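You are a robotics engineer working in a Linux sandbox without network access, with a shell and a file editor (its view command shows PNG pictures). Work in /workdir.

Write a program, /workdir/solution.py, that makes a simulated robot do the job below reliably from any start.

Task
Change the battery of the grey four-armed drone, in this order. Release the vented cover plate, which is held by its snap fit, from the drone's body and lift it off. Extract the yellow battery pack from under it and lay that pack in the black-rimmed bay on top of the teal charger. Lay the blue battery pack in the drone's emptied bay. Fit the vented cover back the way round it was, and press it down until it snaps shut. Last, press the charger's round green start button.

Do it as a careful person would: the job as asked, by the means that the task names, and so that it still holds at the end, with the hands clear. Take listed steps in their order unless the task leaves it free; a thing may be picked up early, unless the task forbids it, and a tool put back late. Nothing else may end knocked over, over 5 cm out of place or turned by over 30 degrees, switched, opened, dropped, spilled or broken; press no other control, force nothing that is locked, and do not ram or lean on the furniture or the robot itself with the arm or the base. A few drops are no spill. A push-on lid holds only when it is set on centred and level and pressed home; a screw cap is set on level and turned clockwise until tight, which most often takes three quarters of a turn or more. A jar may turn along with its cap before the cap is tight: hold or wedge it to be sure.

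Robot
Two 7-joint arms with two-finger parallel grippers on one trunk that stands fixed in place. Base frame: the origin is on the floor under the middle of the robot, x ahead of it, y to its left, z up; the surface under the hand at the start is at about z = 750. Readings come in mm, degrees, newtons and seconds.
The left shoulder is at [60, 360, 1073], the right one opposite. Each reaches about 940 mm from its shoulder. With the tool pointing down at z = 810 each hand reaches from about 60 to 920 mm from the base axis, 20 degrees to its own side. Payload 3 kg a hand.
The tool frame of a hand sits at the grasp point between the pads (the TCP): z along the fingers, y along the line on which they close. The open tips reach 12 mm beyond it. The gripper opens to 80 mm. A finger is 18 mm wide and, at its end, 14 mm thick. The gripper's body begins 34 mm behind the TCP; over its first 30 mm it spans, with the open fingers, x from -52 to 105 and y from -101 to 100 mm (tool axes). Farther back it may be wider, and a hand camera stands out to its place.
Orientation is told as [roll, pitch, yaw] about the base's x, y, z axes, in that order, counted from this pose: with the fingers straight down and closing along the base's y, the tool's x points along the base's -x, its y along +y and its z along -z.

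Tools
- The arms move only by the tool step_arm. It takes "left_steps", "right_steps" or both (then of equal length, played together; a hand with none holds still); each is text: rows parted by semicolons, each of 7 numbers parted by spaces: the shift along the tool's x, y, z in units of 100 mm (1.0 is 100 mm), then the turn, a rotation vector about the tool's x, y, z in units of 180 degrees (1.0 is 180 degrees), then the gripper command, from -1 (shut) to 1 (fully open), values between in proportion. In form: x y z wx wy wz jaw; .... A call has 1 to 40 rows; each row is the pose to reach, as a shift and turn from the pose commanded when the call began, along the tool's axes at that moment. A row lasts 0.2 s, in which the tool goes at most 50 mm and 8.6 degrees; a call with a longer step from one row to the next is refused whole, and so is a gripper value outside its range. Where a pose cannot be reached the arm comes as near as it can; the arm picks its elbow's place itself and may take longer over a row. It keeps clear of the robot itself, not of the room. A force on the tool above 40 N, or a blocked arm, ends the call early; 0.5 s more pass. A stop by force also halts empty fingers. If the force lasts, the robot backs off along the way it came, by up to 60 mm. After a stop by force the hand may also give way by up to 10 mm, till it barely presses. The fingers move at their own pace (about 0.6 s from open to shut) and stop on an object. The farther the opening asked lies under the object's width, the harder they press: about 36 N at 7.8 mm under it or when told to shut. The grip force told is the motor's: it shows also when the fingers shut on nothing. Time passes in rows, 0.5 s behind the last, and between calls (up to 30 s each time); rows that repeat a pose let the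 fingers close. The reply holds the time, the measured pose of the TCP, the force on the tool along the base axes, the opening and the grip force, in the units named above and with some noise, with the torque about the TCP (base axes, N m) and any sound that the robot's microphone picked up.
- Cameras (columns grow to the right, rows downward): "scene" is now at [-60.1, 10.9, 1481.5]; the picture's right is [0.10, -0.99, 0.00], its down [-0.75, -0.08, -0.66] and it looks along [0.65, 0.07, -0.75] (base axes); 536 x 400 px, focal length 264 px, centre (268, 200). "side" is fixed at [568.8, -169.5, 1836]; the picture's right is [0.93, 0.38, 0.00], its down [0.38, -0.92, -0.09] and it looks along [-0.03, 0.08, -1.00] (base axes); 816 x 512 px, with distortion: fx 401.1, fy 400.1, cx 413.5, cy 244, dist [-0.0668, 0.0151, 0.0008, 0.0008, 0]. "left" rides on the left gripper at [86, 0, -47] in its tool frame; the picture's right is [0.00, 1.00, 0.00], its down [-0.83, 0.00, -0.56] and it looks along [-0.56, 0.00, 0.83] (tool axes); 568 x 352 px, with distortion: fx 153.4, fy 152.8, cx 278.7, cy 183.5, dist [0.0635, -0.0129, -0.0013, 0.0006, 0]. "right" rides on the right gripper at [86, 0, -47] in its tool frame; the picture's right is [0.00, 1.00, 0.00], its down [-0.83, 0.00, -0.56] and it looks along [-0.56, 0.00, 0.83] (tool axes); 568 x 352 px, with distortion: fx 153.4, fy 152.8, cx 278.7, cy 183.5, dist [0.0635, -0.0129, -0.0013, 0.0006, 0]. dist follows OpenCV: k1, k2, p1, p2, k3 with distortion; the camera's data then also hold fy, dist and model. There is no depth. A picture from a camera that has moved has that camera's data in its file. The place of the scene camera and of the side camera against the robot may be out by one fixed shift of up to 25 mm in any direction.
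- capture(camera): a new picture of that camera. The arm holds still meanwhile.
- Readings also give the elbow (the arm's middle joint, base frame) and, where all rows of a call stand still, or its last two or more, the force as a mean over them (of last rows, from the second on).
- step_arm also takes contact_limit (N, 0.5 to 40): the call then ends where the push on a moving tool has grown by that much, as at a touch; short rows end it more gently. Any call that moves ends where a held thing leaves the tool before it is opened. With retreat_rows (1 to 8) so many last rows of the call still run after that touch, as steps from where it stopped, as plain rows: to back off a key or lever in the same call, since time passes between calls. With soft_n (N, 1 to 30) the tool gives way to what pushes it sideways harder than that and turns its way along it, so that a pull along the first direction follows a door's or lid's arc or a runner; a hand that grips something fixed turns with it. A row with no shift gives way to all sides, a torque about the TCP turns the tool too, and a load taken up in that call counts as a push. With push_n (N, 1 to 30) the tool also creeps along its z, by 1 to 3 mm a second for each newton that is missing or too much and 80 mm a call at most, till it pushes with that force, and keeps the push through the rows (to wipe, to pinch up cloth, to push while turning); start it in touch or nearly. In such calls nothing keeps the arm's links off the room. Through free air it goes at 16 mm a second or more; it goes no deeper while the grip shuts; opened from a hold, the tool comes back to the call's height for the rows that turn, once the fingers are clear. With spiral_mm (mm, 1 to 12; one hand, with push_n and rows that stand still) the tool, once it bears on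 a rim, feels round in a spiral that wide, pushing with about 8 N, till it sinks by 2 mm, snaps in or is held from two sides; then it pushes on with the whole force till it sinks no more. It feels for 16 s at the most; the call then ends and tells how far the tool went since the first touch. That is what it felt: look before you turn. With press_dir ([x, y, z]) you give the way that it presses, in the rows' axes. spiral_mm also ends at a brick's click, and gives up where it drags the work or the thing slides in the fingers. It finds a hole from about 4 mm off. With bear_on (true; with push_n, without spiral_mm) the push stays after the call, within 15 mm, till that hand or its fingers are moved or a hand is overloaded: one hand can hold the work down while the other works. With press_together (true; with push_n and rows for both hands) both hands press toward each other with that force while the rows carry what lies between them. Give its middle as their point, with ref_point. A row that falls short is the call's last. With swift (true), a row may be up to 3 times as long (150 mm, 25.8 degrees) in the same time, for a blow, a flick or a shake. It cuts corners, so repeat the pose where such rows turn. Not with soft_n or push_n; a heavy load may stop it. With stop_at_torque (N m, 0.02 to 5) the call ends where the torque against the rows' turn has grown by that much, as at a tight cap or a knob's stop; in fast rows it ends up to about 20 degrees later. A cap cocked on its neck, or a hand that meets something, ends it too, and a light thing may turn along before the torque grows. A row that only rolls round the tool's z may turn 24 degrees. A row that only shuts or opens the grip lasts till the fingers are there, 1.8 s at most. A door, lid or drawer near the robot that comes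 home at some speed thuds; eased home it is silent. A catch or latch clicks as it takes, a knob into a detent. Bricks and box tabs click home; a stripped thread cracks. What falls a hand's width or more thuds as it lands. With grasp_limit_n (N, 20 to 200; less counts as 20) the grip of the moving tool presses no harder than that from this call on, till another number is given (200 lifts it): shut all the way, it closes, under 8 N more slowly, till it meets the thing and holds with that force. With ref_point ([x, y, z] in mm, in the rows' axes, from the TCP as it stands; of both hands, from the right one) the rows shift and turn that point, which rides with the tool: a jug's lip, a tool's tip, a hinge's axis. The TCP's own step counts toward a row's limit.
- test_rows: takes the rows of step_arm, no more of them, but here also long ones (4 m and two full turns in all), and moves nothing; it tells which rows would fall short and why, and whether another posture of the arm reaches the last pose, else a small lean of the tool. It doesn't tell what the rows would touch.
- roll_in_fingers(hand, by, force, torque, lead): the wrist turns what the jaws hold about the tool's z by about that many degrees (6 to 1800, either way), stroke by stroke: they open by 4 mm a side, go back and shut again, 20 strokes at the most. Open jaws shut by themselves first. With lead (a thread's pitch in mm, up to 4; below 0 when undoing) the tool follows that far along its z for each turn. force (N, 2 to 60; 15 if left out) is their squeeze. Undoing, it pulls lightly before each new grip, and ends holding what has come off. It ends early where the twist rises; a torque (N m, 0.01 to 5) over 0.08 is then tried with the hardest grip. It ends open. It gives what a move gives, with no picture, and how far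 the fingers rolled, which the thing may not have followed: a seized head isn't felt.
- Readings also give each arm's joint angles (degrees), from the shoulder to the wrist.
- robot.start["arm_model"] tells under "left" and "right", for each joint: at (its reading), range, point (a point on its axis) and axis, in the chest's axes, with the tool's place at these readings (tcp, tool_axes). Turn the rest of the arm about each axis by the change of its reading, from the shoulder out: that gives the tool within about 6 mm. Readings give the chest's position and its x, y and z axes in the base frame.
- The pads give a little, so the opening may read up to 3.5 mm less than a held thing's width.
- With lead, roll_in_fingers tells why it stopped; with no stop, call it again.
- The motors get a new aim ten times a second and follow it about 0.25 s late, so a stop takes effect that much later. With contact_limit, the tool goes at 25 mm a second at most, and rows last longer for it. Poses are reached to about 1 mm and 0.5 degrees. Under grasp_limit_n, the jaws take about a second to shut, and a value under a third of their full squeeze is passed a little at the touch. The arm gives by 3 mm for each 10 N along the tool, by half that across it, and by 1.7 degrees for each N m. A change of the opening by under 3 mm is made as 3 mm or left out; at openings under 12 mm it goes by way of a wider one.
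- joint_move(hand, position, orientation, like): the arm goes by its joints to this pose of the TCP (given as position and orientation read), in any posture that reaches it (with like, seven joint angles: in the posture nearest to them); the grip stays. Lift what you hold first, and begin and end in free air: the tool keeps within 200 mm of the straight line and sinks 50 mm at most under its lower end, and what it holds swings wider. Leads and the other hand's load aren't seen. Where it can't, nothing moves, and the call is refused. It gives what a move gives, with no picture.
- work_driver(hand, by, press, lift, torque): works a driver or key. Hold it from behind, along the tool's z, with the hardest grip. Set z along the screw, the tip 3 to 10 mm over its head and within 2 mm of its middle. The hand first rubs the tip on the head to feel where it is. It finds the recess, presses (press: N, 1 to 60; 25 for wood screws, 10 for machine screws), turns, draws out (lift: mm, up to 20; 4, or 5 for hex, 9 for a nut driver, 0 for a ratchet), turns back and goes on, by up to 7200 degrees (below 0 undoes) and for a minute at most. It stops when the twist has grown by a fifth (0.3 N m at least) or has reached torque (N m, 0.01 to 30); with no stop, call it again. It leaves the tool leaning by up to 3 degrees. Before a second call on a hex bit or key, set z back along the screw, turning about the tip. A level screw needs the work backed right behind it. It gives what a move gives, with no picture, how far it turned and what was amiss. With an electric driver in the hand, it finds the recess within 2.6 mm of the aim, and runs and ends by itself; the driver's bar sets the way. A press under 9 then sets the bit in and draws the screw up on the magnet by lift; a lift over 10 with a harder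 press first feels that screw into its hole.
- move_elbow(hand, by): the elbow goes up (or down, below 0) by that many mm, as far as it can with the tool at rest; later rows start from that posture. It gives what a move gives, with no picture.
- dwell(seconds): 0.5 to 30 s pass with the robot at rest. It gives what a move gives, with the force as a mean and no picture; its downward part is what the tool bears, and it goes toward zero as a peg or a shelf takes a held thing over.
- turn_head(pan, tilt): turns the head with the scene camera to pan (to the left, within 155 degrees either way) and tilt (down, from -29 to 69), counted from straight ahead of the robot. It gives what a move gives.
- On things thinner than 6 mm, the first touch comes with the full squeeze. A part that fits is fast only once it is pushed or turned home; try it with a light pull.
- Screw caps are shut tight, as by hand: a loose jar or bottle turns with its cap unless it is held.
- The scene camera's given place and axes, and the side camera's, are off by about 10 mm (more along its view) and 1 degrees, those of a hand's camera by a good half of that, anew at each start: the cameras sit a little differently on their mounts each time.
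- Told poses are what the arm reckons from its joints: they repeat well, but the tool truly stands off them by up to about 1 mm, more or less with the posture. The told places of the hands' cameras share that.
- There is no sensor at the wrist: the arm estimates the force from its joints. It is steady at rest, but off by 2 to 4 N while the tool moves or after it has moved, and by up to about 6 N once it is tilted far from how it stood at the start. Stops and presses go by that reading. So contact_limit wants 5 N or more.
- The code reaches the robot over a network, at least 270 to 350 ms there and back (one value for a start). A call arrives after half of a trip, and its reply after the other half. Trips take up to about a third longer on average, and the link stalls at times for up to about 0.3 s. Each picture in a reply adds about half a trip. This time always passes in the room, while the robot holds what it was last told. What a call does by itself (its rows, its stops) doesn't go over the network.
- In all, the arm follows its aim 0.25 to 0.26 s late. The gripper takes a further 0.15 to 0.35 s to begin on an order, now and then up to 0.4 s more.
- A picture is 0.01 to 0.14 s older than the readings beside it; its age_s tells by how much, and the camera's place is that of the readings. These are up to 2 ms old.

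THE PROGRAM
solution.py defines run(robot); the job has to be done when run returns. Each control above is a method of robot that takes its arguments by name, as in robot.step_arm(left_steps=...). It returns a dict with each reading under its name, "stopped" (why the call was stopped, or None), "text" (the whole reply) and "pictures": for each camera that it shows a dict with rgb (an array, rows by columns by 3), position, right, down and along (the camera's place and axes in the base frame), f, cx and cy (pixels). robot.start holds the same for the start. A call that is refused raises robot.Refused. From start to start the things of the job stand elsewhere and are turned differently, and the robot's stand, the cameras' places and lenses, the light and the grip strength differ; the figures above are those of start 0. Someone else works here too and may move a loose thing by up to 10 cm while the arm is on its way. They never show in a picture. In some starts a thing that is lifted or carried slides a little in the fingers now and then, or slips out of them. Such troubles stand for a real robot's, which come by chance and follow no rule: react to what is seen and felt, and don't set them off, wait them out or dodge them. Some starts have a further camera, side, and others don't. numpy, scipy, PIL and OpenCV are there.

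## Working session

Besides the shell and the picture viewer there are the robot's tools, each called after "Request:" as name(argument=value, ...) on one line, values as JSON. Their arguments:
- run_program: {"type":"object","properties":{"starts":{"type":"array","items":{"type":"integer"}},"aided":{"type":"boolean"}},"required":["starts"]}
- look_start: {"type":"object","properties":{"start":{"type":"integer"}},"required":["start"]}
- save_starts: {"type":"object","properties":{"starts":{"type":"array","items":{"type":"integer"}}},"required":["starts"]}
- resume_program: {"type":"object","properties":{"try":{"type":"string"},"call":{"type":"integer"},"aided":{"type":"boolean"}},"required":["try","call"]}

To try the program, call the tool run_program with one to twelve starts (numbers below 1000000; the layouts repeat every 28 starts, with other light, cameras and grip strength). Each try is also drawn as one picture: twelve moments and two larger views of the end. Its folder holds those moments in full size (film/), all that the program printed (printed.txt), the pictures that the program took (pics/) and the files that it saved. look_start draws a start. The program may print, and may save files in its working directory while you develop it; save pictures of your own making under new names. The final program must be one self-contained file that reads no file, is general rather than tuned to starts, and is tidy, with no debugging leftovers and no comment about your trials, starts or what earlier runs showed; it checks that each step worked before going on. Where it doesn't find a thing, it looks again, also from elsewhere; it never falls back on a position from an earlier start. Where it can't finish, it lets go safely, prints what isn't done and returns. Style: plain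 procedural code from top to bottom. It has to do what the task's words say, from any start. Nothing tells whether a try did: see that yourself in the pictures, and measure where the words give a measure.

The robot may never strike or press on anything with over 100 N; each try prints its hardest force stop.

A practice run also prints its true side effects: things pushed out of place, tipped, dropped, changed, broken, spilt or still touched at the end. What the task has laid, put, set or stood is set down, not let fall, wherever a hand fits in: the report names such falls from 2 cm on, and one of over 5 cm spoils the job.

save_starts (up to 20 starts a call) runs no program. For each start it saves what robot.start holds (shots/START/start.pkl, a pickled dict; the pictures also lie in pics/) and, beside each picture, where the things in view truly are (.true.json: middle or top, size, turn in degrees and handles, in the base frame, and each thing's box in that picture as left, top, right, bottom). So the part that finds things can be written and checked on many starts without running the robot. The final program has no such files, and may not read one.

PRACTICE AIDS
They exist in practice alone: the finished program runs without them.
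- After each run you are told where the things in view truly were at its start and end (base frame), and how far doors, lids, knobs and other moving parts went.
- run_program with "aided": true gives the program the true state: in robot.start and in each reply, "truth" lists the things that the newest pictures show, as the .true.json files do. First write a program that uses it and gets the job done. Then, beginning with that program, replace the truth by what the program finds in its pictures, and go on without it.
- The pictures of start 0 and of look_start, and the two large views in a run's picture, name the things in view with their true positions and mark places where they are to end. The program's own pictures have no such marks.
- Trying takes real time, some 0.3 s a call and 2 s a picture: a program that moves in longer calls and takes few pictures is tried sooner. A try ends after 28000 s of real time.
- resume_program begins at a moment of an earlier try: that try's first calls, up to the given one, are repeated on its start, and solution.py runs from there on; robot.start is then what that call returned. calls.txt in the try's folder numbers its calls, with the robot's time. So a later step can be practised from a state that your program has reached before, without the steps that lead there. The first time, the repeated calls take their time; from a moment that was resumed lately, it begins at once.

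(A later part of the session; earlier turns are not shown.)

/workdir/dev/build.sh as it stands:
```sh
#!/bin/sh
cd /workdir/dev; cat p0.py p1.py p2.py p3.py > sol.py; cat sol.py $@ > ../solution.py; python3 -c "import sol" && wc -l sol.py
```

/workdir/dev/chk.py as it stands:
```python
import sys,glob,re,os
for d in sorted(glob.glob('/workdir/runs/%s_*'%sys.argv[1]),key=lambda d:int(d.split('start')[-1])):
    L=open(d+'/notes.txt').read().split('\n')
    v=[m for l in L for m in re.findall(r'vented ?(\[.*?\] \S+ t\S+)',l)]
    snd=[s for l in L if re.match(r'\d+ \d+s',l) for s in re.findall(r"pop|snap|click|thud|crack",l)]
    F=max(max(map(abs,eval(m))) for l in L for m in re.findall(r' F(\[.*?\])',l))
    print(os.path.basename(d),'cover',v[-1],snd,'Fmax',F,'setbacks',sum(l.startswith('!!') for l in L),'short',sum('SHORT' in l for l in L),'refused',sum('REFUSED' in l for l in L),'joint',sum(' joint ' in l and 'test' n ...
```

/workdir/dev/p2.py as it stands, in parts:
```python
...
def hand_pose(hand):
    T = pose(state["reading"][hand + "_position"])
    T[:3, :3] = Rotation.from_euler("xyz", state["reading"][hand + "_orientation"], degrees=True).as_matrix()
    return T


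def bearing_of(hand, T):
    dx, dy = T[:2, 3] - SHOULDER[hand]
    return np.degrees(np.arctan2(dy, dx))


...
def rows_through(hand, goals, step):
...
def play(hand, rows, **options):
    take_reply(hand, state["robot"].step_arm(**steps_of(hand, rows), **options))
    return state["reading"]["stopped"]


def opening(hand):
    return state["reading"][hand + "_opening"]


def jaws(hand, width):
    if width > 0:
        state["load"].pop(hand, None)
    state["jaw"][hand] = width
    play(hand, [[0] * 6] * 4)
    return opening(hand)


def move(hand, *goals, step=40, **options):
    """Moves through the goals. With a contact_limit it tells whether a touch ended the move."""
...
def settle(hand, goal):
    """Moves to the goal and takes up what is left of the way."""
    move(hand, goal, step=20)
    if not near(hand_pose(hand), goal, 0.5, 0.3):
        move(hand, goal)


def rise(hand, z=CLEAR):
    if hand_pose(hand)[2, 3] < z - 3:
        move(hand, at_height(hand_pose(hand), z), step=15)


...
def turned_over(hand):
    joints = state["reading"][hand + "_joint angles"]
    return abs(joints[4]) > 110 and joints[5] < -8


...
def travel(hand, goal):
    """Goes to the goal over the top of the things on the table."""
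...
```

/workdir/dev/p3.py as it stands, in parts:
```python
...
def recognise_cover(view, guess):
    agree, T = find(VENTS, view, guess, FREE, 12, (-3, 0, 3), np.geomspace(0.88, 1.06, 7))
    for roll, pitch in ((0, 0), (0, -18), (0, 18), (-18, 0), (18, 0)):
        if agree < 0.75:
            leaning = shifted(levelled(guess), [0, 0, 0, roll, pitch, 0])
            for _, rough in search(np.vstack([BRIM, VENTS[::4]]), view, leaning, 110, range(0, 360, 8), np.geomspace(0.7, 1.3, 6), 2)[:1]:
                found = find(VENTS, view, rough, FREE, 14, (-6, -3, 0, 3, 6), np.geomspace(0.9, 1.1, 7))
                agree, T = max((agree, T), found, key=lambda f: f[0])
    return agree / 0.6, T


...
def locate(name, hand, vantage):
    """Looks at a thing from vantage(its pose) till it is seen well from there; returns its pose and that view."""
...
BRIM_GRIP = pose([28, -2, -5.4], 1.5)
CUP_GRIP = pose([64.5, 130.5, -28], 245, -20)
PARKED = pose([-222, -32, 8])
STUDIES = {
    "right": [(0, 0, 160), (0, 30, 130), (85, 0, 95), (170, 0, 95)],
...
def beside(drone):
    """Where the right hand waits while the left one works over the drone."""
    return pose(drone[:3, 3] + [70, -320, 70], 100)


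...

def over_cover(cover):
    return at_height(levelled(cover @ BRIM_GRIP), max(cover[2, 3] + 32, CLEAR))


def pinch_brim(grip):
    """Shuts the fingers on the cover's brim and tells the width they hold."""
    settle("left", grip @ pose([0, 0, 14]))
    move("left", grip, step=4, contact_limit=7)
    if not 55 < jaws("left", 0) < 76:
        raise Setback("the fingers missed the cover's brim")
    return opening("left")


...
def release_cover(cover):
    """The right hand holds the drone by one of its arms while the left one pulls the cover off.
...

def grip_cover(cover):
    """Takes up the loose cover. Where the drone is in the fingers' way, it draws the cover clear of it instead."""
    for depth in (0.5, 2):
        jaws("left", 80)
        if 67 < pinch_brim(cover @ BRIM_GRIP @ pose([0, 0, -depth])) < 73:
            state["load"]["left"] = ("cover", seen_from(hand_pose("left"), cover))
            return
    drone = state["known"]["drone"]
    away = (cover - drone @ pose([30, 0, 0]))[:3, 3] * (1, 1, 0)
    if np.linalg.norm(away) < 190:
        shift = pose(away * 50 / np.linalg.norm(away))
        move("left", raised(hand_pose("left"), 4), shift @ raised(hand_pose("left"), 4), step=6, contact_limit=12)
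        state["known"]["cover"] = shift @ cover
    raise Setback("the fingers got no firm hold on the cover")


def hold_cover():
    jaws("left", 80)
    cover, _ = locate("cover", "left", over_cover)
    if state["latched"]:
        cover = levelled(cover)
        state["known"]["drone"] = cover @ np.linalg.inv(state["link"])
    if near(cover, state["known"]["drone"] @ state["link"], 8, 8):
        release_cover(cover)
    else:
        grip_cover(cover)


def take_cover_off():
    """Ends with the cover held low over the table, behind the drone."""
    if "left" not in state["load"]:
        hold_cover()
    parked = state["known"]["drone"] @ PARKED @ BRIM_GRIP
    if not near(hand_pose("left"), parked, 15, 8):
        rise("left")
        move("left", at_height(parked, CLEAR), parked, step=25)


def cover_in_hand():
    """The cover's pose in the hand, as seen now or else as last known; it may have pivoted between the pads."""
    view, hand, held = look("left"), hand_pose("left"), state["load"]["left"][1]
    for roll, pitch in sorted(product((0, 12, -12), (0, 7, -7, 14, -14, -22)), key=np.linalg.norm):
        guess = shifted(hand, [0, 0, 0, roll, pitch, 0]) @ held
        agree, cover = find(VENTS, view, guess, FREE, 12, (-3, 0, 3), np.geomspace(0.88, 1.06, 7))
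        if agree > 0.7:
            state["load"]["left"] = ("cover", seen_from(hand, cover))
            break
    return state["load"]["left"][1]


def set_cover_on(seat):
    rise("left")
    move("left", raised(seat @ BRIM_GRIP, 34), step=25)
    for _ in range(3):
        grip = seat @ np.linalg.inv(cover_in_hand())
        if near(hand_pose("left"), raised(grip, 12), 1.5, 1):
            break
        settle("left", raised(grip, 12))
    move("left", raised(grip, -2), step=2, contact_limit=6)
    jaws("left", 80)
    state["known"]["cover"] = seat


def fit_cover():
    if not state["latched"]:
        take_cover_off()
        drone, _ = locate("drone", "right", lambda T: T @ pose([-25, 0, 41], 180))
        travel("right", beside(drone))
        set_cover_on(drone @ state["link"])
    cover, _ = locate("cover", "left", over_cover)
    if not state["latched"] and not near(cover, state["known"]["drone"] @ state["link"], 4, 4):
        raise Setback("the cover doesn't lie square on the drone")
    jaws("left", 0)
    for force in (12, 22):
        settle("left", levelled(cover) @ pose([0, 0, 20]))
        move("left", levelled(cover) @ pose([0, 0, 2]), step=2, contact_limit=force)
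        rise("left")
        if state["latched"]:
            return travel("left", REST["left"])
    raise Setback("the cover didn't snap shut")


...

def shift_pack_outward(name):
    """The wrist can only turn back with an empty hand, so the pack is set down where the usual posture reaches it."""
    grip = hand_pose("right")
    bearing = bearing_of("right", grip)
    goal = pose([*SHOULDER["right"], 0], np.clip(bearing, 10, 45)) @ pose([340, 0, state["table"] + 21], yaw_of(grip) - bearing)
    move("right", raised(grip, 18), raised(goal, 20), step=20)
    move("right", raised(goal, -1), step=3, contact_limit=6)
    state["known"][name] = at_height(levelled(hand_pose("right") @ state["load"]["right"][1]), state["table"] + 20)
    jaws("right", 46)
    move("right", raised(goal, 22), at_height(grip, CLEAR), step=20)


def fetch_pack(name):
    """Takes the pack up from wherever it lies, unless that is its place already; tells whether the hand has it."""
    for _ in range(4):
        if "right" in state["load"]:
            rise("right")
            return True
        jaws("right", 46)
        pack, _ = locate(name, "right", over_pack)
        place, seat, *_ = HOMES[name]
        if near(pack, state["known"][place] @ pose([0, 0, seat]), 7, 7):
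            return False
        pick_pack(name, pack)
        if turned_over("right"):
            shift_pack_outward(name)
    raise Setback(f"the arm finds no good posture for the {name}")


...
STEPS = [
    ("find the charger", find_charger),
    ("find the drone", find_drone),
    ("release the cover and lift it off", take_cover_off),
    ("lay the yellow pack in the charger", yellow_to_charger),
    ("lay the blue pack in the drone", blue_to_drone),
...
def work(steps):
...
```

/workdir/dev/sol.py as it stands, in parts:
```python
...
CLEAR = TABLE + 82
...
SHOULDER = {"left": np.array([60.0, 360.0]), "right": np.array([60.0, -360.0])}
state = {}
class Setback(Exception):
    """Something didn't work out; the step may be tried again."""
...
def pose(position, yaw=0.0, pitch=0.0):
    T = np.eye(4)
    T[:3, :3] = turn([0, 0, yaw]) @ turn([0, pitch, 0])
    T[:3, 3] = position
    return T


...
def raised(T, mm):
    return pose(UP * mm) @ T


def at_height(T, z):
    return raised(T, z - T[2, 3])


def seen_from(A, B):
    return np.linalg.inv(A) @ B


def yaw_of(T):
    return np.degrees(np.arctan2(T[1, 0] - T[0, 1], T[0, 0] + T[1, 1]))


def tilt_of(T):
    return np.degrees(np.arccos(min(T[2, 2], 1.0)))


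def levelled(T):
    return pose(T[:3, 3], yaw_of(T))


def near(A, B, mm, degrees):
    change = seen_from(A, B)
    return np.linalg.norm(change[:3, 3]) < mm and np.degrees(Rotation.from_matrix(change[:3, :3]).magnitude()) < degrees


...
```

```bash
cd /workdir/dev; python3 chk.py 031 | cut -c4-; python3 c.py 031 28 "== snap the cover" 34 j | cut -c1-140; echo; python3 c.py 031 33 "== snap the cover" 42 j | cut -c1-140
```

```text
_start28 cover [387, 369, 758] -42 t180 ['pop'] Fmax 4.9 setbacks 8 short 0 refused 2 joint 0
_start29 cover [420, 170, 797] -89 t0 ['pop', 'snap', 'click'] Fmax 2.9 setbacks 0 short 0 refused 0 joint 1
_start30 cover [370, 120, 797] -90 t0 ['pop', 'snap', 'click'] Fmax 3.2 setbacks 0 short 0 refused 0 joint 1
_start31 cover [368, 169, 797] -90 t0 ['pop', 'snap', 'click'] Fmax 3.9 setbacks 1 short 0 refused 0 joint 3
_start32 cover [419, 120, 797] -90 t0 ['pop', 'snap', 'click'] Fmax 3.2 setbacks 0 short 0 refused 0 joint 3
_start33 cover [370, 170, 797] -89 t0 ['pop', 'snap', 'click'] Fmax 9.9 setbacks 2 short 0 refused 0 joint 3
_start34 cover [369, 169, 797] -89 t0 ['pop', 'snap', 'click'] Fmax 7.0 setbacks 1 short 0 refused 0 joint 3
_start35 cover [369, 170, 797] -90 t0 ['pop', 'snap', 'click'] Fmax 3.6 setbacks 0 short 0 refused 0 joint 1
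_start36 cover [419, 220, 797] -90 t0 ['pop', 'snap', 'click'] Fmax 3.0 setbacks 0 short 0 refused 0 joint 1
_start37 cover [368, 170, 797] -90 t0 ['pop', 'snap', 'click'] Fmax 7.6 setbacks 1 short 0 refused 0 joint 1
_start38 cover [370, 171, 797] -90 t0 ['pop', 'snap', 'click'] Fmax 3.4 setbacks 0 short 0 refused 0 joint 1
_start39 cover [369, 170, 797] -87 t0 ['pop', 'snap', 'click'] Fmax 11.4 setbacks 3 short 0 refused 0 joint 3
== snap the cover back on @115
117 R 419 195 845.2|0 0 78  o33.2 [28,41,32,99,-29,47,-3] 
118 right #25 y[862,-345,790] -90 t0 b[413,172,763] -102 t0 d[414,170,753] -102 t v[434,396,803] -91 t1
 (drone) -> 1.81 [ 413.1 170.8 803.5 -0. -0.1 -101.7] 0.5s
120 R 484 -149 874.5|0 0 100  o33.2 [-20,11,45,142,-16,30,-62] 
121 L 422 367 832.4|0 -0 -100  o68.8 [-6,1,5,163,0,15,-101] 
122 L 415 278 832.4|0 0 -101  o0.0 [1,1,11,162,-1,15,-86] held thing left the tool; t
!! the cover slipped out of the fingers
== snap the cover back on @122
123 L 415 278 832.5|0 0 -101  o80.0 [1,1,11,162,-1,15,-86] 
125 left #26 v[387,369,758] -42 t180
 (cover) -> 0.43 [386.3 365.3 750.5 -2.1 2.5 -41.5] 28.0s
126 scene #27
 spot(cover) -> [ 558. 460. 775. 0. 0. -125.] 1.2s
128 L 541 438 831.6|-0 -0 -124  o80.0 [-15,16,5,139,-3,25,-130] 
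129 left #28
 (cover) -> 0.31 [353.2 436.2 742. -2.8 2.4 -7.6] 21.9s
131 L 429 379 939.4|0 18 -40  o80.0 [-2,-10,3,150,-13,55,-29] 
132 left #29
 spot(cover) -> [435. -98. 775. 0. 0. -90.] 1.0s
133 test left : row 11, 12 (row 11: the arm would meet the other arm; short by 27.0 mm and 3.0 degrees; no clear posture reaches the last po
135 REFUSED joint_move it found no way there; nothing moved
136 REFUSED joint_move it found no way there; nothing moved
137 scene #30
 spot(cover) -> [432. 391. 775. 0. 0. -35.] 1.1s
139 L 454 373 832.8|-0 -0 -34  o80.0 [-3,5,1,157,0,17,-35] 
140 left #31
 (cover) -> 1.07 [404.3 362.9 743.6 -10. 3.3 -24.3] 22.9s
142 L 427 350 831.5|-0 0 -22  o80.0 [0,2,1,161,0,16,-21] 
143 left #32
 (cover) -> 1.05 [399.5 368.2 752.9 -9.3 1.6 -23.5] 25.3s
144 L 428 350 831.2|-0 0 -23  o80.0 [0,2,1,161,0,16,-21] 
145 L 426 356 769.4|-8 2 -22  o79.6 [-8,16,9,156,17,12,-38] force on the tool passed it
!! the left arm was stopped: stopped in row 4 (left hand): the force on the tool passed it

== snap the cover back on @115
117 right #24 y[812,-344,790] -90 t0 b[364,170,763] -102 t0 d[364,169,753] -102 t v[387,396,802] -91 t0
 (drone) -> 1.81 [ 364.3 169.7 803.5 -0.1 -0.2 -103. ] 0.5s
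119 R 434 -152 874.0|0 -0 100  o33.2 [-6,2,35,151,-2,27,-69] 
120 L 375 367 832.1|0 -0 -102  o69.2 [13,-4,-15,171,-3,13,-100] 
121 L 366 260 832.4|0 -0 -101  o19.4 [22,-3,-4,169,0,13,-83] held thing left the tool; t
122 L 366 260 832.3|0 -0 -101  o0.0 [22,-3,-4,169,0,13,-83] 
!! the cover slipped out of the fingers
== snap the cover back on @122
123 L 366 260 832.3|0 -0 -101  o79.4 [22,-3,-4,169,0,13,-83] 
125 left #25 v[364,333,758] -86 t0
 (cover) -> 1.31 [359.8 330.6 767.1 -0.5 -0.5 -97.9] 15.5s
128 L 365 260 857.5|0 -0 -101  o79.4 [21,-10,-4,170,-1,19,-82] 
129 L joint 354 303 856.7|-0 -0 -96  o79.4 [43,12,-37,143,-163,-27,75] 
130 L 354 303 832.4|-0 0 -96  o79.4 [42,17,-37,143,-154,-25,65] 
131 left #26
 (cover) -> 1.64 [359.8 330.9 767.2 -0.1 -0.2 -97.9] 0.6s
132 L 354 304 832.3|-0 -0 -96  o79.4 [41,17,-37,143,-154,-25,65] 
133 L 354 303 775.9|-0 0 -96  o79.4 [28,24,-25,143,-143,-17,52] 
134 L 354 303 775.2|-0 -0 -96  o79.4 [27,24,-25,143,-143,-17,52] 
135 L 354 303 762.4|0 0 -96  o79.4 [23,26,-21,143,-141,-15,49] 
136 L 355 303 764.3|0 -0 -96 F-1,1,10 o67.3 [23,25,-22,143,-141,-15,49] 
137 L 355 303 767.3|-0 -0 -96  o64.4 [25,25,-23,143,-141,-16,50] force on the tool passed it
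!! the left arm was stopped: stopped in row 2 (left hand): the force on the tool passed it
== snap the cover back on @137
138 L 354 303 830.3|0 0 -96  o56.4 [43,17,-39,143,-152,-24,63] 
139 L 375 366 832.4|0 -0 -101  o56.4 [29,19,-38,140,-152,-26,47] 
140 L 375 367 805.7|0 -0 -102  o56.4 [23,22,-33,141,-147,-23,40] 
142 R 370 194 843.9|0 0 77  o33.2 [34,36,28,106,-24,43,0] 
143 right #27 b[364,171,763] -102 t0 d[365,169,753] -102 t v[388,396,788] -92 t2
 (drone) -> 1.83 [ 364.9 170.1 803.7 -0.1 -0.2 -102.5] 0.8s
145 R 436 -150 872.3|-0 -1 100  o33.2 [-7,2,35,151,-2,26,-69] 
146 L 375 367 832.8|0 -0 -102  o56.4 [30,19,-39,141,-152,-26,45] 
147 L 356 141 832.2|-0 0 -101  o56.4 [66,26,-37,130,-149,-32,84] 
148 left #28 v[368,171,815] -91 t2
 cover_in_hand() -> [-28.7 1.9 -8.2 1.3 1.1 -3. ] 5.6s
149 L 359 141 824.7|-1 -1 -99  o56.4 [62,27,-35,129,-146,-32,82] 
150 L 359 141 826.0|-2 -1 -99  o56.4 [63,27,-35,129,-147,-33,83] 
151 left #29 v[370,170,808] -89 t1
 cover_in_hand() -> [-28.5 2.5 -8.2 1.2 1.1 -3. ] 2.0s
152 L 359 141 814.2|-1 -1 -99  o56.4 [59,28,-31,129,-147,-30,82] force on the tool changed b
153 L 359 141 814.3|-1 -1 -99  o80.0 [59,28,-31,129,-147,-30,82] 
```

```bash
cd /workdir/dev; cat > x4.py <<'E'
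def experiment():
    h='left'; seat=state['known']['drone']@state['link']
    travel("right", beside(state['known']['drone']))
    play(h,[[0]*6]*4,grasp_limit_n=20); R=state['reading']; print(R['left_opening'],R['left_gripper_force'])
    try:
        rise("left"); move("left", raised(seat @ BRIM_GRIP, 34), step=25)
        print('no slip',state['reading']['left_opening'])
    except Setback as e: print(e,state['reading']['left_position'])
    r=state['robot'].capture(camera='left'); print([(x['centre'],x['yaw'],x['tilt']) for x in r['truth'] if 'vented' in x['name']])
E
python3 res.py 031_start28 115 x4.py; sed -n 114,123p ../runs/031_start28/calls.txt | cut -c1-150
```

```text
1044 sol.py
[0, 3, 31, 52, 85, 115, 122, 145, 152, 159, 166, 173, 180]
114 182.9 s step_arm
115 183.2 s capture
116 185.0 s test_rows
117 190.7 s step_arm
118 191.0 s capture
119 191.9 s test_rows
120 194.3 s step_arm
121 195.6 s step_arm
122 197.4 s step_arm
123 199.6 s step_arm
```

Request:
resume_program(try="031_start28", call=115, aided=true)

```text
start 28: the program ran to its end; ended at 195 s after 6 calls; force stops 0; side effects: drone frame/cap is still touched; picture: runs/032_start28/film.png
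truly, at the start (base frame, mm): drone frame middle [415.0, 187.0, 780.0], turned -90.0 degrees; yellow battery pack middle [415.0, 169.0, 790.0], turned -90.0 degrees; charger bay top [862.0, -344.0, 780.0], turned -90.0 degrees; blue battery pack middle [359.0, -134.0, 760.0], turned 113.0 degrees; charger start button middle [796.0, -420.0, 782.0], slid to -0.0 (shut 0.0, open 2.0); brushless motor middle [548.0, -332.0, 762.0], turned -70.0 degrees; brushless motor middle [562.0, -381.0, 762.0], turned -25.0 degrees; brushless motor middle [599.0, -334.0, 762.0], turned 60.0 degrees; brushless motor middle [581.0, -426.0, 762.0], turned -170.0 degrees; space key middle [615.0, 167.0, 755.0], slid to -0.0 (shut 0.0, open 1.0); letter n key middle [633.0, 159.0, 756.0], slid to -0.0 (shut 0.0, open 1.0); letter b key middle [632.0, 177.0, 756.0], slid to -0.0 (shut 0.0, open 1.0); letter m key middle [634.0, 140.0, 756.0], slid to -0.0 (shut 0.0, open 1.0); letter h key middle [651.0, 169.0, 757.0], slid to -0.0 (shut 0.0, open 1.0); letter j key middle [651.0, 150.0, 757.0], slid to -0.0 (shut 0.0, open 1.0); letter v key middle [632.0, 196.0, 756.0], slid to -0.0 (shut 0.0, open 1.0)
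truly, at the end (base frame, mm): drone frame middle [414.0, 187.0, 780.0], turned -90.0 degrees; yellow battery pack middle [862.0, -345.0, 790.0], turned -90.0 degrees; charger bay top [862.0, -344.0, 780.0], turned -90.0 degrees; blue battery pack middle [413.0, 172.0, 763.0], turned -102.0 degrees; charger start button middle [796.0, -420.0, 782.0], slid to -0.0 (shut 0.0, open 2.0); vented cover middle [415.0, 174.0, 823.0], turned -92.0 degrees; keypad point key middle [624.0, -81.0, 755.0], slid to -0.0 (shut 0.0, open 1.0); keypad enter key middle [634.0, -99.0, 756.0], slid to -0.0 (shut 0.0, open 1.0); wireless mouse middle [664.0, -143.0, 765.0], turned -87.0 degrees; keypad zero key middle [623.0, -53.0, 755.0], slid to -0.0 (shut 0.0, open 1.0); keypad three key middle [642.0, -80.0, 756.0], slid to -0.0 (shut 0.0, open 1.0); keypad two key middle [641.0, -62.0, 756.0], slid to -0.0 (shut 0.0, open 1.0); keypad plus key middle [661.0, -98.0, 757.0], slid to -0.0 (shut 0.0, open 1.0); brushless motor middle [548.0, -332.0, 762.0], turned -70.0 degrees; keypad six key middle [660.0, -79.0, 757.0], slid to -0.0 (shut 0.0, open 1.0); space key middle [615.0, 167.0, 755.0], slid to -0.0 (shut 0.0, open 1.0)
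truly, parts that move: charger start button slides from 0 (shut) to 2 (open) mm: -0 at the start, -0 to -0 on the way, -0 at the end; space key slides from 0 (shut) to 1 (open) mm: -0 at the start, -0 to -0 on the way, -0 at the end; letter n key slides from 0 (shut) to 1 (open) mm: -0 at the start, -0 to -0 on the way, -0 at the end; letter b key slides from 0 (shut) to 1 (open) mm: -0 at the start, -0 to -0 on the way, -0 at the end; letter m key slides from 0 (shut) to 1 (open) mm: -0 at the start, -0 to -0 on the way, -0 at the end; letter h key slides from 0 (shut) to 1 (open) mm: -0 at the start, -0 to -0 on the way, -0 at the end; letter j key slides from 0 (shut) to 1 (open) mm: -0 at the start, -0 to -0 on the way, -0 at the end; letter v key slides from 0 (shut) to 1 (open) mm: -0 at the start, -0 to -0 on the way, -0 at the end
69.2 22.4
no slip 64.6
[([415.0, 174.0, 823.0], -92.0, 15)]
```

```bash
cd /workdir/dev; python3 res.py 031_start33 115 x4.py; sed -n 114,116p ../runs/031_start33/calls.txt | cut -c1-150
```

```text
1044 sol.py
[0, 3, 31, 54, 88, 115, 122, 137, 166, 183]
114 180.9 s step_arm
115 181.3 s capture
116 182.5 s test_rows
```

Request:
resume_program(try="031_start33", call=115, aided=true)

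```text
start 33: the program ran to its end; ended at 191 s after 7 calls; force stops 0; side effects: none; picture: runs/033_start33/film.png
truly, at the start (base frame, mm): drone frame middle [365.0, 187.0, 780.0], turned -90.0 degrees; yellow battery pack middle [365.0, 169.0, 790.0], turned -90.0 degrees; charger bay top [812.0, -344.0, 780.0], turned -90.0 degrees; blue battery pack middle [437.0, -207.0, 760.0], turned 23.0 degrees; drone battery bay top [365.0, 169.0, 753.0], turned -102.0 degrees; charger start button middle [746.0, -420.0, 782.0], slid to -0.0 (shut 0.0, open 2.0); vented cover middle [369.0, 171.0, 796.0], turned -90.0 degrees; space key middle [565.0, 167.0, 755.0], slid to -0.0 (shut 0.0, open 1.0); letter n key middle [583.0, 159.0, 756.0], slid to -0.0 (shut 0.0, open 1.0); letter m key middle [584.0, 141.0, 756.0], slid to -0.0 (shut 0.0, open 1.0); letter b key middle [582.0, 177.0, 756.0], slid to -0.0 (shut 0.0, open 1.0); comma key middle [584.0, 122.0, 756.0], slid to -0.0 (shut 0.0, open 1.0); right alt key middle [567.0, 98.0, 755.0], slid to -0.0 (shut 0.0, open 1.0); letter v key middle [582.0, 196.0, 756.0], slid to -0.0 (shut 0.0, open 1.0); letter j key middle [601.0, 150.0, 757.0], slid to -0.0 (shut 0.0, open 1.0); letter h key middle [601.0, 169.0, 757.0], slid to -0.0 (shut 0.0, open 1.0)
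truly, at the end (base frame, mm): drone frame middle [364.0, 186.0, 780.0], turned -90.0 degrees; yellow battery pack middle [812.0, -344.0, 790.0], turned -90.0 degrees; charger bay top [812.0, -344.0, 780.0], turned -90.0 degrees; blue battery pack middle [364.0, 170.0, 763.0], turned -102.0 degrees; drone battery bay top [364.0, 169.0, 753.0], turned -102.0 degrees; charger start button middle [746.0, -420.0, 782.0], slid to -0.0 (shut 0.0, open 2.0); vented cover middle [295.0, 341.0, 758.0], turned -91.0 degrees; keypad point key middle [574.0, -80.0, 755.0], slid to -0.0 (shut 0.0, open 1.0); keypad enter key middle [584.0, -99.0, 756.0], slid to -0.0 (shut 0.0, open 1.0); wireless mouse middle [614.0, -143.0, 765.0], turned -87.0 degrees; keypad zero key middle [573.0, -53.0, 755.0], slid to -0.0 (shut 0.0, open 1.0); function key middle [561.0, 262.0, 755.0], slid to -0.0 (shut 0.0, open 1.0); left control key middle [560.0, 287.0, 755.0], slid to -0.0 (shut 0.0, open 1.0); keypad three key middle [592.0, -80.0, 756.0], slid to -0.0 (shut 0.0, open 1.0); left alt key middle [562.0, 237.0, 755.0], slid to -0.0 (shut 0.0, open 1.0); keypad two key middle [591.0, -61.0, 756.0], slid to -0.0 (shut 0.0, open 1.0)
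truly, parts that move: charger start button slides from 0 (shut) to 2 (open) mm: -0 at the start, -0 to -0 on the way, -0 at the end; space key slides from 0 (shut) to 1 (open) mm: -0 at the start, -0 to -0 on the way, -0 at the end; letter n key slides from 0 (shut) to 1 (open) mm: -0 at the start, -0 to -0 on the way, -0 at the end; letter m key slides from 0 (shut) to 1 (open) mm: -0 at the start, -0 to -0 on the way, -0 at the end; letter b key slides from 0 (shut) to 1 (open) mm: -0 at the start, -0 to -0 on the way, -0 at the end; comma key slides from 0 (shut) to 1 (open) mm: -0 at the start, -0 to -0 on the way, -0 at the end; right alt key slides from 0 (shut) to 1 (open) mm: -0 at the start, -0 to -0 on the way, -0 at the end; letter v key slides from 0 (shut) to 1 (open) mm: -0 at the start, -0 to -0 on the way, -0 at the end
69.3 18.2
the cover slipped out of the fingers [366.7, 264.3, 831.6]
[([295.0, 341.0, 758.0], -91.0, 180)]
```

```bash
cd /workdir/dev; python3 c.py 029 3 "cover slipped" 16 | cut -c1-120; for r in 027 028; do echo; python3 c.py $r 3 "." 60 | grep -v "^[0-9]* R" | cut -c1-110 | head -32; done
```

```text
!! the cover slipped out of the fingers
== release the cover and lift it off @51
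52 L 367 260 831.7|0 -0 -101  o80.0  
54 left #11 y[363,169,790] -90 t0 b[232,-300,760] 2 t0 d[363,170,753] -102 t v[390,254,785] -125 t25
 (cover) -> 1.57 [ 386.5 258.5 793. 13. -21.3 -137.7] 7.7s
56 L 365 240 831.7|0 0 -134  o80.0  
57 left #12
 (cover) -> 1.56 [ 386.4 258.1 792.8 12.9 -21.3 -137.6] 0.4s
58 L 365 240 831.7|0 0 -134  o80.0  
59 L 367 245 810.5|12 -22 -136  o80.0  
60 L 366 245 809.4|12 -21 -136  o80.0  
61 L 365 240 797.5|12 -22 -136  o80.0  
62 L 365 240 797.7|12 -22 -136  o68.8  
63 L 365 240 831.8|12 -22 -136  o68.8  
64 L 373 366 832.2|0 0 -101  o68.8  
65 L 374 367 806.6|0 -0 -100  o68.8  
```

```bash
cd /workdir/dev; cat > x4.py <<'E'
def experiment():
    h='left'; jaws(h,80)
    def rd(): R=state['reading']; return 'z%.1f Fz%.0f o%.1f g%.0f %s|'%(R['left_position'][2],R['left_force'][2],R['left_opening'],R['left_gripper_force'],(R['stopped'] or '')[30:50])
    for depth,limit,pitch,x in ((2,20,0,0),(4,20,0,0),(6,20,0,0),(4,200,0,0),(6,200,0,0),(4,20,10,0),(-13,20,0,0),(-13,200,0,0),(-11,20,0,0),(0.5,20,0,0)):
        try:
            cover,_=locate('cover',h,over_cover); out=''
            grip=at_height(levelled(cover),767)@BRIM_GRIP@pose([x,0,1.6*(pitch>0)-depth],0,pitch)
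            settle(h,raised(grip,20)); move(h,grip,step=3); out+=rd()
            state['jaw'][h]=0; play(h,[[0]*6]*8,grasp_limit_n=limit); out+=rd()
            play(h,rows_through(h,[raised(grip,depth+15)],3)); out+=rd()
            play(h,[[0]*6]*5); out+=rd()
            r=state['robot'].capture(camera='left'); print(depth,limit,pitch,out,[(x['centre'],x['yaw'],x['tilt']) for x in r['truth'] if 'vented' in x['name']])
            move(h,raised(grip,depth+1),step=3,contact_limit=6); jaws(h,80)
        except Setback as e: print(depth,limit,out,str(e)[:80]); jaws(h,80)
E
python3 res.py 031_start33 122 x4.py; sed -n 122,123p ../runs/031_start33/calls.txt | cut -c1-150
```

```text
1044 sol.py
[0, 3, 31, 54, 88, 115, 122, 137, 166, 183]
122 191.2 s step_arm
123 193.6 s step_arm
```

Request:
resume_program(try="031_start33", call=122, aided=true)

```text
start 33: the program ran to its end; ended at 512 s after 106 calls; force stops 9, the hardest at 44 N; side effects: drone frame is still touched; picture: runs/034_start33/film.png
truly, at the start (base frame, mm): drone frame middle [365.0, 187.0, 780.0], turned -90.0 degrees; yellow battery pack middle [365.0, 169.0, 790.0], turned -90.0 degrees; charger bay top [812.0, -344.0, 780.0], turned -90.0 degrees; blue battery pack middle [437.0, -207.0, 760.0], turned 23.0 degrees; drone battery bay top [365.0, 169.0, 753.0], turned -102.0 degrees; charger start button middle [746.0, -420.0, 782.0], slid to -0.0 (shut 0.0, open 2.0); vented cover middle [369.0, 171.0, 796.0], turned -90.0 degrees; space key middle [565.0, 167.0, 755.0], slid to -0.0 (shut 0.0, open 1.0); letter n key middle [583.0, 159.0, 756.0], slid to -0.0 (shut 0.0, open 1.0); letter m key middle [584.0, 141.0, 756.0], slid to -0.0 (shut 0.0, open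 1.0); letter b key middle [582.0, 177.0, 756.0], slid to -0.0 (shut 0.0, open 1.0); comma key middle [584.0, 122.0, 756.0], slid to -0.0 (shut 0.0, open 1.0); right alt key middle [567.0, 98.0, 755.0], slid to -0.0 (shut 0.0, open 1.0); letter v key middle [582.0, 196.0, 756.0], slid to -0.0 (shut 0.0, open 1.0); letter j key middle [601.0, 150.0, 757.0], slid to -0.0 (shut 0.0, open 1.0); letter h key middle [601.0, 169.0, 757.0], slid to -0.0 (shut 0.0, open 1.0)
truly, at the end (base frame, mm): drone frame middle [359.0, 162.0, 787.0], turned -69.0 degrees; yellow battery pack middle [812.0, -344.0, 790.0], turned -90.0 degrees; charger bay top [812.0, -344.0, 780.0], turned -90.0 degrees; blue battery pack middle [364.0, 148.0, 769.0], turned -81.0 degrees; drone battery bay top [360.0, 146.0, 759.0], turned -81.0 degrees; charger start button middle [746.0, -420.0, 782.0], slid to -0.0 (shut 0.0, open 2.0); vented cover middle [372.0, 148.0, 800.0], turned -70.0 degrees; keypad point key middle [574.0, -80.0, 755.0], slid to -0.0 (shut 0.0, open 1.0); keypad enter key middle [584.0, -99.0, 756.0], slid to -0.0 (shut 0.0, open 1.0); right alt key middle [567.0, 98.0, 755.0], slid to -0.0 (shut 0.0, open 1.0); wireless mouse middle [614.0, -143.0, 765.0], turned -87.0 degrees; space key middle [565.0, 167.0, 755.0], slid to -0.0 (shut 0.0, open 1.0); keypad zero key middle [573.0, -53.0, 755.0], slid to -0.0 (shut 0.0, open 1.0); keypad three key middle [592.0, -80.0, 756.0], slid to -0.0 (shut 0.0, open 1.0); menu key middle [568.0, 73.0, 755.0], slid to -0.0 (shut 0.0, open 1.0); keypad two key middle [591.0, -61.0, 756.0], slid to -0.0 (shut 0.0, open 1.0)
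truly, parts that move: charger start button slides from 0 (shut) to 2 (open) mm: -0 at the start, -0 to -0 on the way, -0 at the end; space key slides from 0 (shut) to 1 (open) mm: -0 at the start, -0 to -0 on the way, -0 at the end; letter n key slides from 0 (shut) to 1 (open) mm: -0 at the start, -0 to -0 on the way, -0 at the end; letter m key slides from 0 (shut) to 1 (open) mm: -0 at the start, -0 to -0 on the way, -0 at the end; letter b key slides from 0 (shut) to 1 (open) mm: -0 at the start, -0 to -0 on the way, -0 at the end; comma key slides from 0 (shut) to 1 (open) mm: -0 at the start, -0 to -0 on the way, -0 at the end; right alt key slides from 0 (shut) to 1 (open) mm: -0 at the start, -0 to -0 on the way, -0 at the end; letter v key slides from 0 (shut) to 1 (open) mm: -0 at the start, -0 to -0 on the way, -0 at the end
2 20  the left arm was stopped: stopped in row 3 (left hand): the force on the tool pa
4 20  the left arm was stopped: stopped in row 4 (left hand): the force on the tool pa
6 20  the left arm was stopped: stopped in row 4 (left hand): the force on the tool pa
4 200  the left arm was stopped: stopped in row 3 (left hand): the force on the tool pa
6 200  the left arm was stopped: stopped in row 4 (left hand): the force on the tool pa
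4 20  the left arm was stopped: stopped in row 7 (left hand): the force on the tool pa
-13 20  the left arm was stopped: stopped in row 7 (left hand): the force on the tool pa
-13 200  the left arm was stopped: stopped in row 7 (left hand): the force on the tool pa
-11 20  the left arm was stopped: stopped in row 7 (left hand): the force on the tool pa
0.5 20  the left arm can't reach that far
```

```bash
cd /workdir/dev; python3 c.py 034 33 "." 8 j | cut -c1-150
```

```text
123 L 356 141 832.6|0 0 -101  o80.0 [30,2,5,161,0,16,-63] 
125 L 366 260 831.9|0 -0 -101  o80.0 [21,-3,-3,169,0,13,-83] 
126 left #0 y[812,-344,790] -90 t0 b[364,170,763] -102 t0 d[364,169,753] -102 t v[369,170,797] -91 t0
 (cover) -> 1.00 [193.1 136.9 660.8 36.3 12.9 -40.3] 23.8s
128 L 197 75 842.8|0 0 -43  o80.0 [10,-12,63,169,34,19,-2] 
129 left #1
 (cover) -> 0.44 [268.8 260.1 540.9 3.9 16.5 68.3] 20.0s
130 scene #2
```

```bash
cd /workdir/dev; python3 - <<'E'
s=open('x4.py').read()
s=s.replace("h='left'; jaws(h,80)","""h='left'; d=state['known']['drone']; travel('right',beside(d)); P=d@pose([-185,0,0])@BRIM_GRIP
    move(h,at_height(P,800),step=15); move(h,at_height(P,762),step=5,contact_limit=6); jaws(h,80); state['known']['cover']=at_height(d@pose([-185,0,0]),767)""")
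s=s.replace("out=''\n","out=''; assert cover[2,3]<772\n")
open('x4.py','w').write(s)
E
python3 res.py 031_start29 118 x4.py 2>&1 | head -1; grep "^== snap" ../runs/031_start29/notes.txt
```

```text
[0, 3, 31, 55, 89, 119, 142, 162]
== snap the cover back on @119
```

```bash
cd /workdir/dev; python3 res.py 031_start29 119 x4.py 2>&1 | head -1
```

```text
1044 sol.py
```

Request:
resume_program(try="031_start29", call=119, aided=true)

```text
start 29: the program ran to its end; ended at 381 s after 120 calls; force stops 4, the hardest at 40 N; side effects: none; picture: runs/035_start29/film.png
truly, at the start (base frame, mm): drone frame middle [415.0, 187.0, 780.0], turned -90.0 degrees; yellow battery pack middle [415.0, 169.0, 790.0], turned -90.0 degrees; charger bay top [862.0, -344.0, 780.0], turned -90.0 degrees; blue battery pack middle [413.0, -232.0, 760.0], turned -125.0 degrees; drone battery bay top [415.0, 169.0, 753.0], turned -102.0 degrees; charger start button middle [796.0, -420.0, 782.0], slid to -0.0 (shut 0.0, open 2.0); brushless motor middle [562.0, -381.0, 762.0], turned -25.0 degrees; brushless motor middle [548.0, -332.0, 762.0], turned -70.0 degrees; brushless motor middle [599.0, -334.0, 762.0], turned 60.0 degrees; brushless motor middle [581.0, -426.0, 762.0], turned -170.0 degrees; orange propeller middle [555.0, -475.0, 753.0], turned -62.0 degrees; vented cover middle [419.0, 170.0, 796.0], turned -90.0 degrees; steel parts dish middle [688.0, -400.0, 771.0], turned -90.0 degrees; orange propeller middle [573.0, -523.0, 753.0], turned 13.0 degrees; usb stick middle [643.0, -505.0, 754.0], turned -75.0 degrees; alcohol spray trigger middle [804.0, -515.0, 930.0], turned to -0.0 degrees (shut 0.0, open 20.0)
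truly, at the end (base frame, mm): drone frame middle [415.0, 187.0, 780.0], turned -89.0 degrees; yellow battery pack middle [863.0, -344.0, 790.0], turned -90.0 degrees; charger bay top [862.0, -344.0, 780.0], turned -90.0 degrees; blue battery pack middle [415.0, 169.0, 763.0], turned -102.0 degrees; drone battery bay top [415.0, 169.0, 753.0], turned -102.0 degrees; charger start button middle [796.0, -420.0, 782.0], slid to -0.0 (shut 0.0, open 2.0); vented cover middle [451.0, 355.0, 758.0], turned -94.0 degrees; spare drone shell middle [472.0, 489.0, 765.0], turned -90.0 degrees; red printed clip middle [480.0, 485.0, 763.0], turned -90.0 degrees; nylon belt pouch middle [576.0, 435.0, 766.0], turned -56.0 degrees; left control key middle [610.0, 287.0, 755.0], slid to -0.0 (shut 0.0, open 1.0); grey printed clip middle [464.0, 503.0, 762.0], turned -90.0 degrees; function key middle [611.0, 262.0, 755.0], slid to -0.0 (shut 0.0, open 1.0); pouch flap middle [618.0, 372.0, 769.0], turned to -0.0 degrees (shut 93.0, open 0.0); printed socket block middle [448.0, 515.0, 767.0], turned -90.0 degrees; left shift key middle [628.0, 290.0, 756.0], slid to -0.0 (shut 0.0, open 1.0)
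truly, parts that move: charger start button slides from 0 (shut) to 2 (open) mm: -0 at the start, -0 to -0 on the way, -0 at the end; alcohol spray trigger turns from 0 (shut) to 20 (open) degrees: -0 at the start, -0 to -0 on the way, -0 at the end; left alt key slides from 0 (shut) to 1 (open) mm: -0 at the start, -0 to -0 on the way, -0 at the end; space key slides from 0 (shut) to 1 (open) mm: -0 at the start, -0 to -0 on the way, -0 at the end; function key slides from 0 (shut) to 1 (open) mm: -0 at the start, -0 to -0 on the way, -0 at the end; letter v key slides from 0 (shut) to 1 (open) mm: -0 at the start, -0 to -0 on the way, -0 at the end; letter c key slides from 0 (shut) to 1 (open) mm: -0 at the start, -0 to -0 on the way, -0 at the end; letter b key slides from 0 (shut) to 1 (open) mm: -0 at the start, -0 to -0 on the way, -0 at the end
2 20 0 z762.4 Fz8 o80.0 g0 |z762.4 Fz7 o69.4 g19 |z773.5 Fz1 o69.4 g20 |z773.5 Fz0 o69.4 g20 | [([453.0, 352.0, 770.0], -90.0, 0)]
4 20 0 z762.1 Fz12 o79.8 g0 |z762.2 Fz13 o69.2 g19 |z772.6 Fz1 o59.4 g19 |z772.6 Fz1 o59.4 g20 | [([453.0, 353.0, 759.0], -91.0, 0)]
6 20  the left arm was stopped: stopped in row 7 (left hand): the force on the tool pa
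4 200 0 z762.3 Fz15 o79.8 g0 |z762.7 Fz15 o68.6 g25 |z771.4 Fz5 o60.2 g24 the force on the too|z771.4 Fz6 o60.2 g25 | [([453.0, 353.0, 758.0], -92.0, 0)]
6 200 0 z762.1 Fz13 o79.6 g0 |z762.3 Fz2 o78.7 g0 the force on the too|z776.5 Fz1 o59.8 g25 |z776.5 Fz1 o59.8 g25 | [([452.0, 352.0, 763.0], -93.0, 0)]
4 20 10 z763.5 Fz16 o79.4 g0 |z763.5 Fz16 o68.5 g19 |z773.4 Fz0 o67.2 g15 |z773.4 Fz0 o60.5 g4 the held thing left | [([452.0, 354.0, 758.0], -94.0, 0)]
-13 20 0 z775.0 Fz1 o80.0 g0 |z775.0 Fz1 o57.3 g18 |z776.1 Fz0 o57.3 g18 |z776.2 Fz0 o57.3 g18 | [([450.0, 354.0, 760.0], -94.0, 1)]
-13 200 0 z774.5 Fz1 o80.0 g0 |z774.4 Fz1 o57.6 g24 |z776.5 Fz0 o57.6 g26 |z776.4 Fz0 o57.6 g24 | [([450.0, 355.0, 760.0], -94.0, 0)]
-11 20 0 z772.5 Fz0 o79.6 g0 |z772.9 Fz2 o59.1 g19 |z776.5 Fz-1 o59.1 g19 |z776.3 Fz-1 o59.1 g19 | [([449.0, 355.0, 762.0], -94.0, 1)]
0.5 20 0 z762.3 Fz4 o80.0 g0 |z762.3 Fz4 o69.4 g19 |z775.8 Fz2 o69.4 g19 |z775.6 Fz2 o69.4 g20 | [([450.0, 355.0, 772.0], -94.0, 0)]
```

```bash
cd /workdir/runs; for d in 026_* 029_* 030_* 031_*; do grep -m1 "cover_in_hand" $d/notes.txt | sed 's/.*-> //' | tr -d '[]' | awk -v d=$d '{printf "%s:%.0f,%.0f,%.0f,r%.0f,p%.0f ", substr(d,10),$1,$2,$3,$4,$5}'; done; echo; cd ../dev; python3 c.py 031 29 "== release" 26 | cut -c1-100
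```

```text
0:-29,5,4,r-9,p-1 13:-28,3,6,r0,p-0 14:-28,3,5,r0,p0 15:-28,2,6,r0,p-0 19:-28,1,5,r0,p-0 21:-27,3,7,r-3,p-0 3:-28,7,-2,r-16,p2 17:-29,2,6,r0,p-1 18:-27,2,5,r-0,p0 20:-28,3,5,r-0,p-0 22:-28,2,6,r0,p-0 23:-28,2,6,r0,p-0 24:-29,2,6,r0,p-0 25:-28,1,6,r-0,p0 26:-28,2,5,r0,p-0 27:-29,1,5,r2,p-0 29:-29,2,6,r0,p-0 30:-28,1,4,r1,p-0 31:-28,2,5,r0,p-0 32:-28,2,6,r0,p0 33:-29,2,-8,r1,p1 34:-28,2,6,r-0,p-0 35:-29,2,6,r0,p-0 36:-28,2,5,r0,p-1 37:-28,2,5,r-0,p-0 38:-29,3,4,r-3,p-0 39:-28,7,-0,r-15,p1 
== release the cover and lift it off @31
32 L 406 117 840.2|0 -0 -100  o80.0  
34 L 407 142 836.5|0 0 -100  o80.0  
35 left #10 y[415,169,790] -90 t0 b[413,-232,760] -125 t0 d[415,169,753] -102 t v[419,170,796] -90 t
 (cover) -> 1.60 [ 415.2 169. 804.5 0.1 -0.3 -102.2] 0.6s
36 R 481 -151 873.7|0 0 100  o56.0  
38 R 544 67 833.0|0 -20 143  o56.0  
39 L 406 142 813.0|-0 0 -101  o80.0  
40 L 408 142 813.8|-0 0 -101  o80.0  
41 L 407 142 799.0|-0 0 -101  o80.0  
42 L 407 142 799.1|0 0 -100  o69.3  
43 R 528 79 776.5|0 -20 143  o56.0  
44 R 528 79 776.4|0 -20 143  o32.0  
45 L 407 142 799.4|0 0 -100  o69.3  
46 L 407 143 800.3|-0 0 -100  o69.3  
47 L 408 142 802.9|0 0 -100  o69.3  pop
48 L 406 142 809.9|0 0 -100  o69.3  
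49 L 412 141 809.6|0 0 -100  o69.3  
50 R 528 79 776.4|0 -20 143  o55.9  
51 R 547 65 842.9|0 -20 143  o55.9  
52 R 483 -150 873.9|-0 0 100  o55.9  
53 L 412 141 832.3|0 0 -100  o69.3  
54 L 422 366 832.2|0 -0 -101  o69.3  
55 L 421 366 806.7|0 0 -101  o69.3  
== lay the yellow pack in the charger @55
56 R 483 -151 873.9|-0 0 100  o45.9  
```

```bash
cd /workdir/dev; python3 - <<'E'
def sub(f,a,b):
    s=open(f).read(); assert s.count(a)==1,(f,a,s.count(a)); open(f,'w').write(s.replace(a,b))
sub('p2.py','def jaws(hand, width):','def jaws(hand, width, **options):')
sub('p2.py','''    state["jaw"][hand] = width
    play(hand, [[0] * 6] * 4)''','''    state["jaw"][hand] = width
    play(hand, [[0] * 6] * 4, **options)''')
s=open('p2.py').read()
s+='''

def shift_outward(hand, goal):
    """The wrist can only turn back with an empty hand, so the load is set down where the usual posture reaches it."""
    start, (name, grasped) = hand_pose(hand), state["load"][hand]
    move(hand, raised(start, 18), raised(goal, 20), step=20)
    move(hand, raised(goal, -1), step=3, contact_limit=6)
    state["known"][name] = levelled(hand_pose(hand) @ grasped)
    jaws(hand, min(80, opening(hand) + 21))
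    move(hand, raised(goal, 22), at_height(start, CLEAR), step=20)
'''
open('p2.py','w').write(s)
s=open('p3.py').read()
a=s.index('def shift_pack_outward'); b=s.index('def fetch_pack')
open('p3.py','w').write(s[:a]+s[b:])
sub('p3.py','''            shift_pack_outward(name)
''','''            grip, bearing = hand_pose("right"), bearing_of("right", pack)
            outside = pose([340, 0, state["table"] + 21], yaw_of(grip) - bearing)
            shift_outward("right", pose([*SHOULDER["right"], 0], np.clip(bearing, 10, 45)) @ outside)
''')
sub('p3.py','''    return agree / 0.6, T
''','''    return agree / 0.7 * (5 < T[2, 3] - state["table"] < 85 and tilt_of(T) < 45), T
''')
sub('p3.py','PARKED = pose([-222, -32, 8])\n','LANE = [(0, 0, 12), (-35, 0, 12), (-70, -4, 12), (-105, -9, 12), (-140, -15, 11), (-222, -32, 8)]\n')
sub('p3.py','def pinch_brim(grip):','def pinch_brim(grip, squeeze=200):')
sub('p3.py','if not 55 < jaws("left", 0) < 76:','if not 55 < jaws("left", 0, grasp_limit_n=squeeze) < 76:')
s=open('p3.py').read()
a=s.index('def grip_cover'); b=s.index('def cover_in_hand')
s=s[:a]+'''def grip_cover(cover):
    """Takes up the loose cover. Where the drone is in the fingers' way, it draws the cover clear of it instead."""
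    drone = state["known"]["drone"]
    for depth in (0.5, 2):
        jaws("left", 80)
        if 67 < pinch_brim(cover @ BRIM_GRIP @ pose([0, 0, -depth]), 20) < 73:
            state["load"]["left"] = ("cover", seen_from(hand_pose("left"), cover))
            if turned_over("left"):
                shift_outward("left", at_height(drone @ pose([-185, 0, 0]), state["table"] + 17) @ BRIM_GRIP)
                raise Setback("the cover lay too near the shoulder")
            return
    away = (cover - drone @ pose([30, 0, 0]))[:3, 3] * (1, 1, 0)
    if np.linalg.norm(away) < 190:
        shift = pose(away * 50 / np.linalg.norm(away))
        move("left", raised(hand_pose("left"), 4), shift @ raised(hand_pose("left"), 4), step=6, contact_limit=12)
        state["known"]["cover"] = shift @ cover
    raise Setback("the fingers got no firm hold on the cover")


def hold_cover():
    jaws("left", 80)
    cover, _ = locate("cover", "left", over_cover)
    if state["latched"]:
        cover = levelled(cover)
        state["known"]["drone"] = cover @ np.linalg.inv(state["link"])
    if near(cover, seat_of_cover(), 8, 8):
        release_cover(cover)
    else:
        grip_cover(cover)


def carry_cover(places):
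    """Carries the cover low through places counted from its seat; higher, once it has slid in the fingers."""
    for place in places:
        goal = raised(seat_of_cover() @ pose(place) @ BRIM_GRIP, 0 if opening("left") > 67.5 else 22)
        rise("left", goal[2, 3])
        move("left", goal, step=15)


def take_cover_off():
    """Lifts the cover over the pack, and ends with it held low over the table behind the drone."""
    if "left" not in state["load"]:
        hold_cover()
    here = seen_from(seat_of_cover() @ BRIM_GRIP, hand_pose("left"))[0, 3]
    carry_cover([(x, y, z + 12 * (x > -120)) for x, y, z in LANE[:-1] if x < here - 10] + LANE[-1:])


'''+s[b:]
open('p3.py','w').write(s)
sub('p3.py','''def over_cover(cover):''','''def seat_of_cover():
    """The drone's pose as the left hand reckons it."""
    return state["known"]["drone"] @ state["link"]


def over_cover(cover):''')
sub('p3.py','''def set_cover_on(seat):
    rise("left")
    move("left", raised(seat @ BRIM_GRIP, 34), step=25)
    for _ in range(3):
        grip = seat @ np.linalg.inv(cover_in_hand())''','''def set_cover_on():
    carry_cover(LANE[-2::-1])
    for _ in range(3):
        grip = seat_of_cover() @ np.linalg.inv(cover_in_hand())''')
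sub('p3.py','''    state["known"]["cover"] = seat
''','''    state["known"]["cover"] = seat_of_cover()
''')
sub('p3.py','set_cover_on(drone @ state["link"])','set_cover_on()')
sub('p3.py','''not near(cover, state["known"]["drone"] @ state["link"], 4, 4)''','''not near(cover, seat_of_cover(), 4, 4)''')
E
cat > x5.py <<'E'
def experiment():
    work(STEPS[5:6])
E
python3 res.py 031_start28 115 x5.py
```

```text
1057 sol.py
[0, 3, 31, 52, 85, 115, 122, 145, 152, 159, 166, 173, 180]
```

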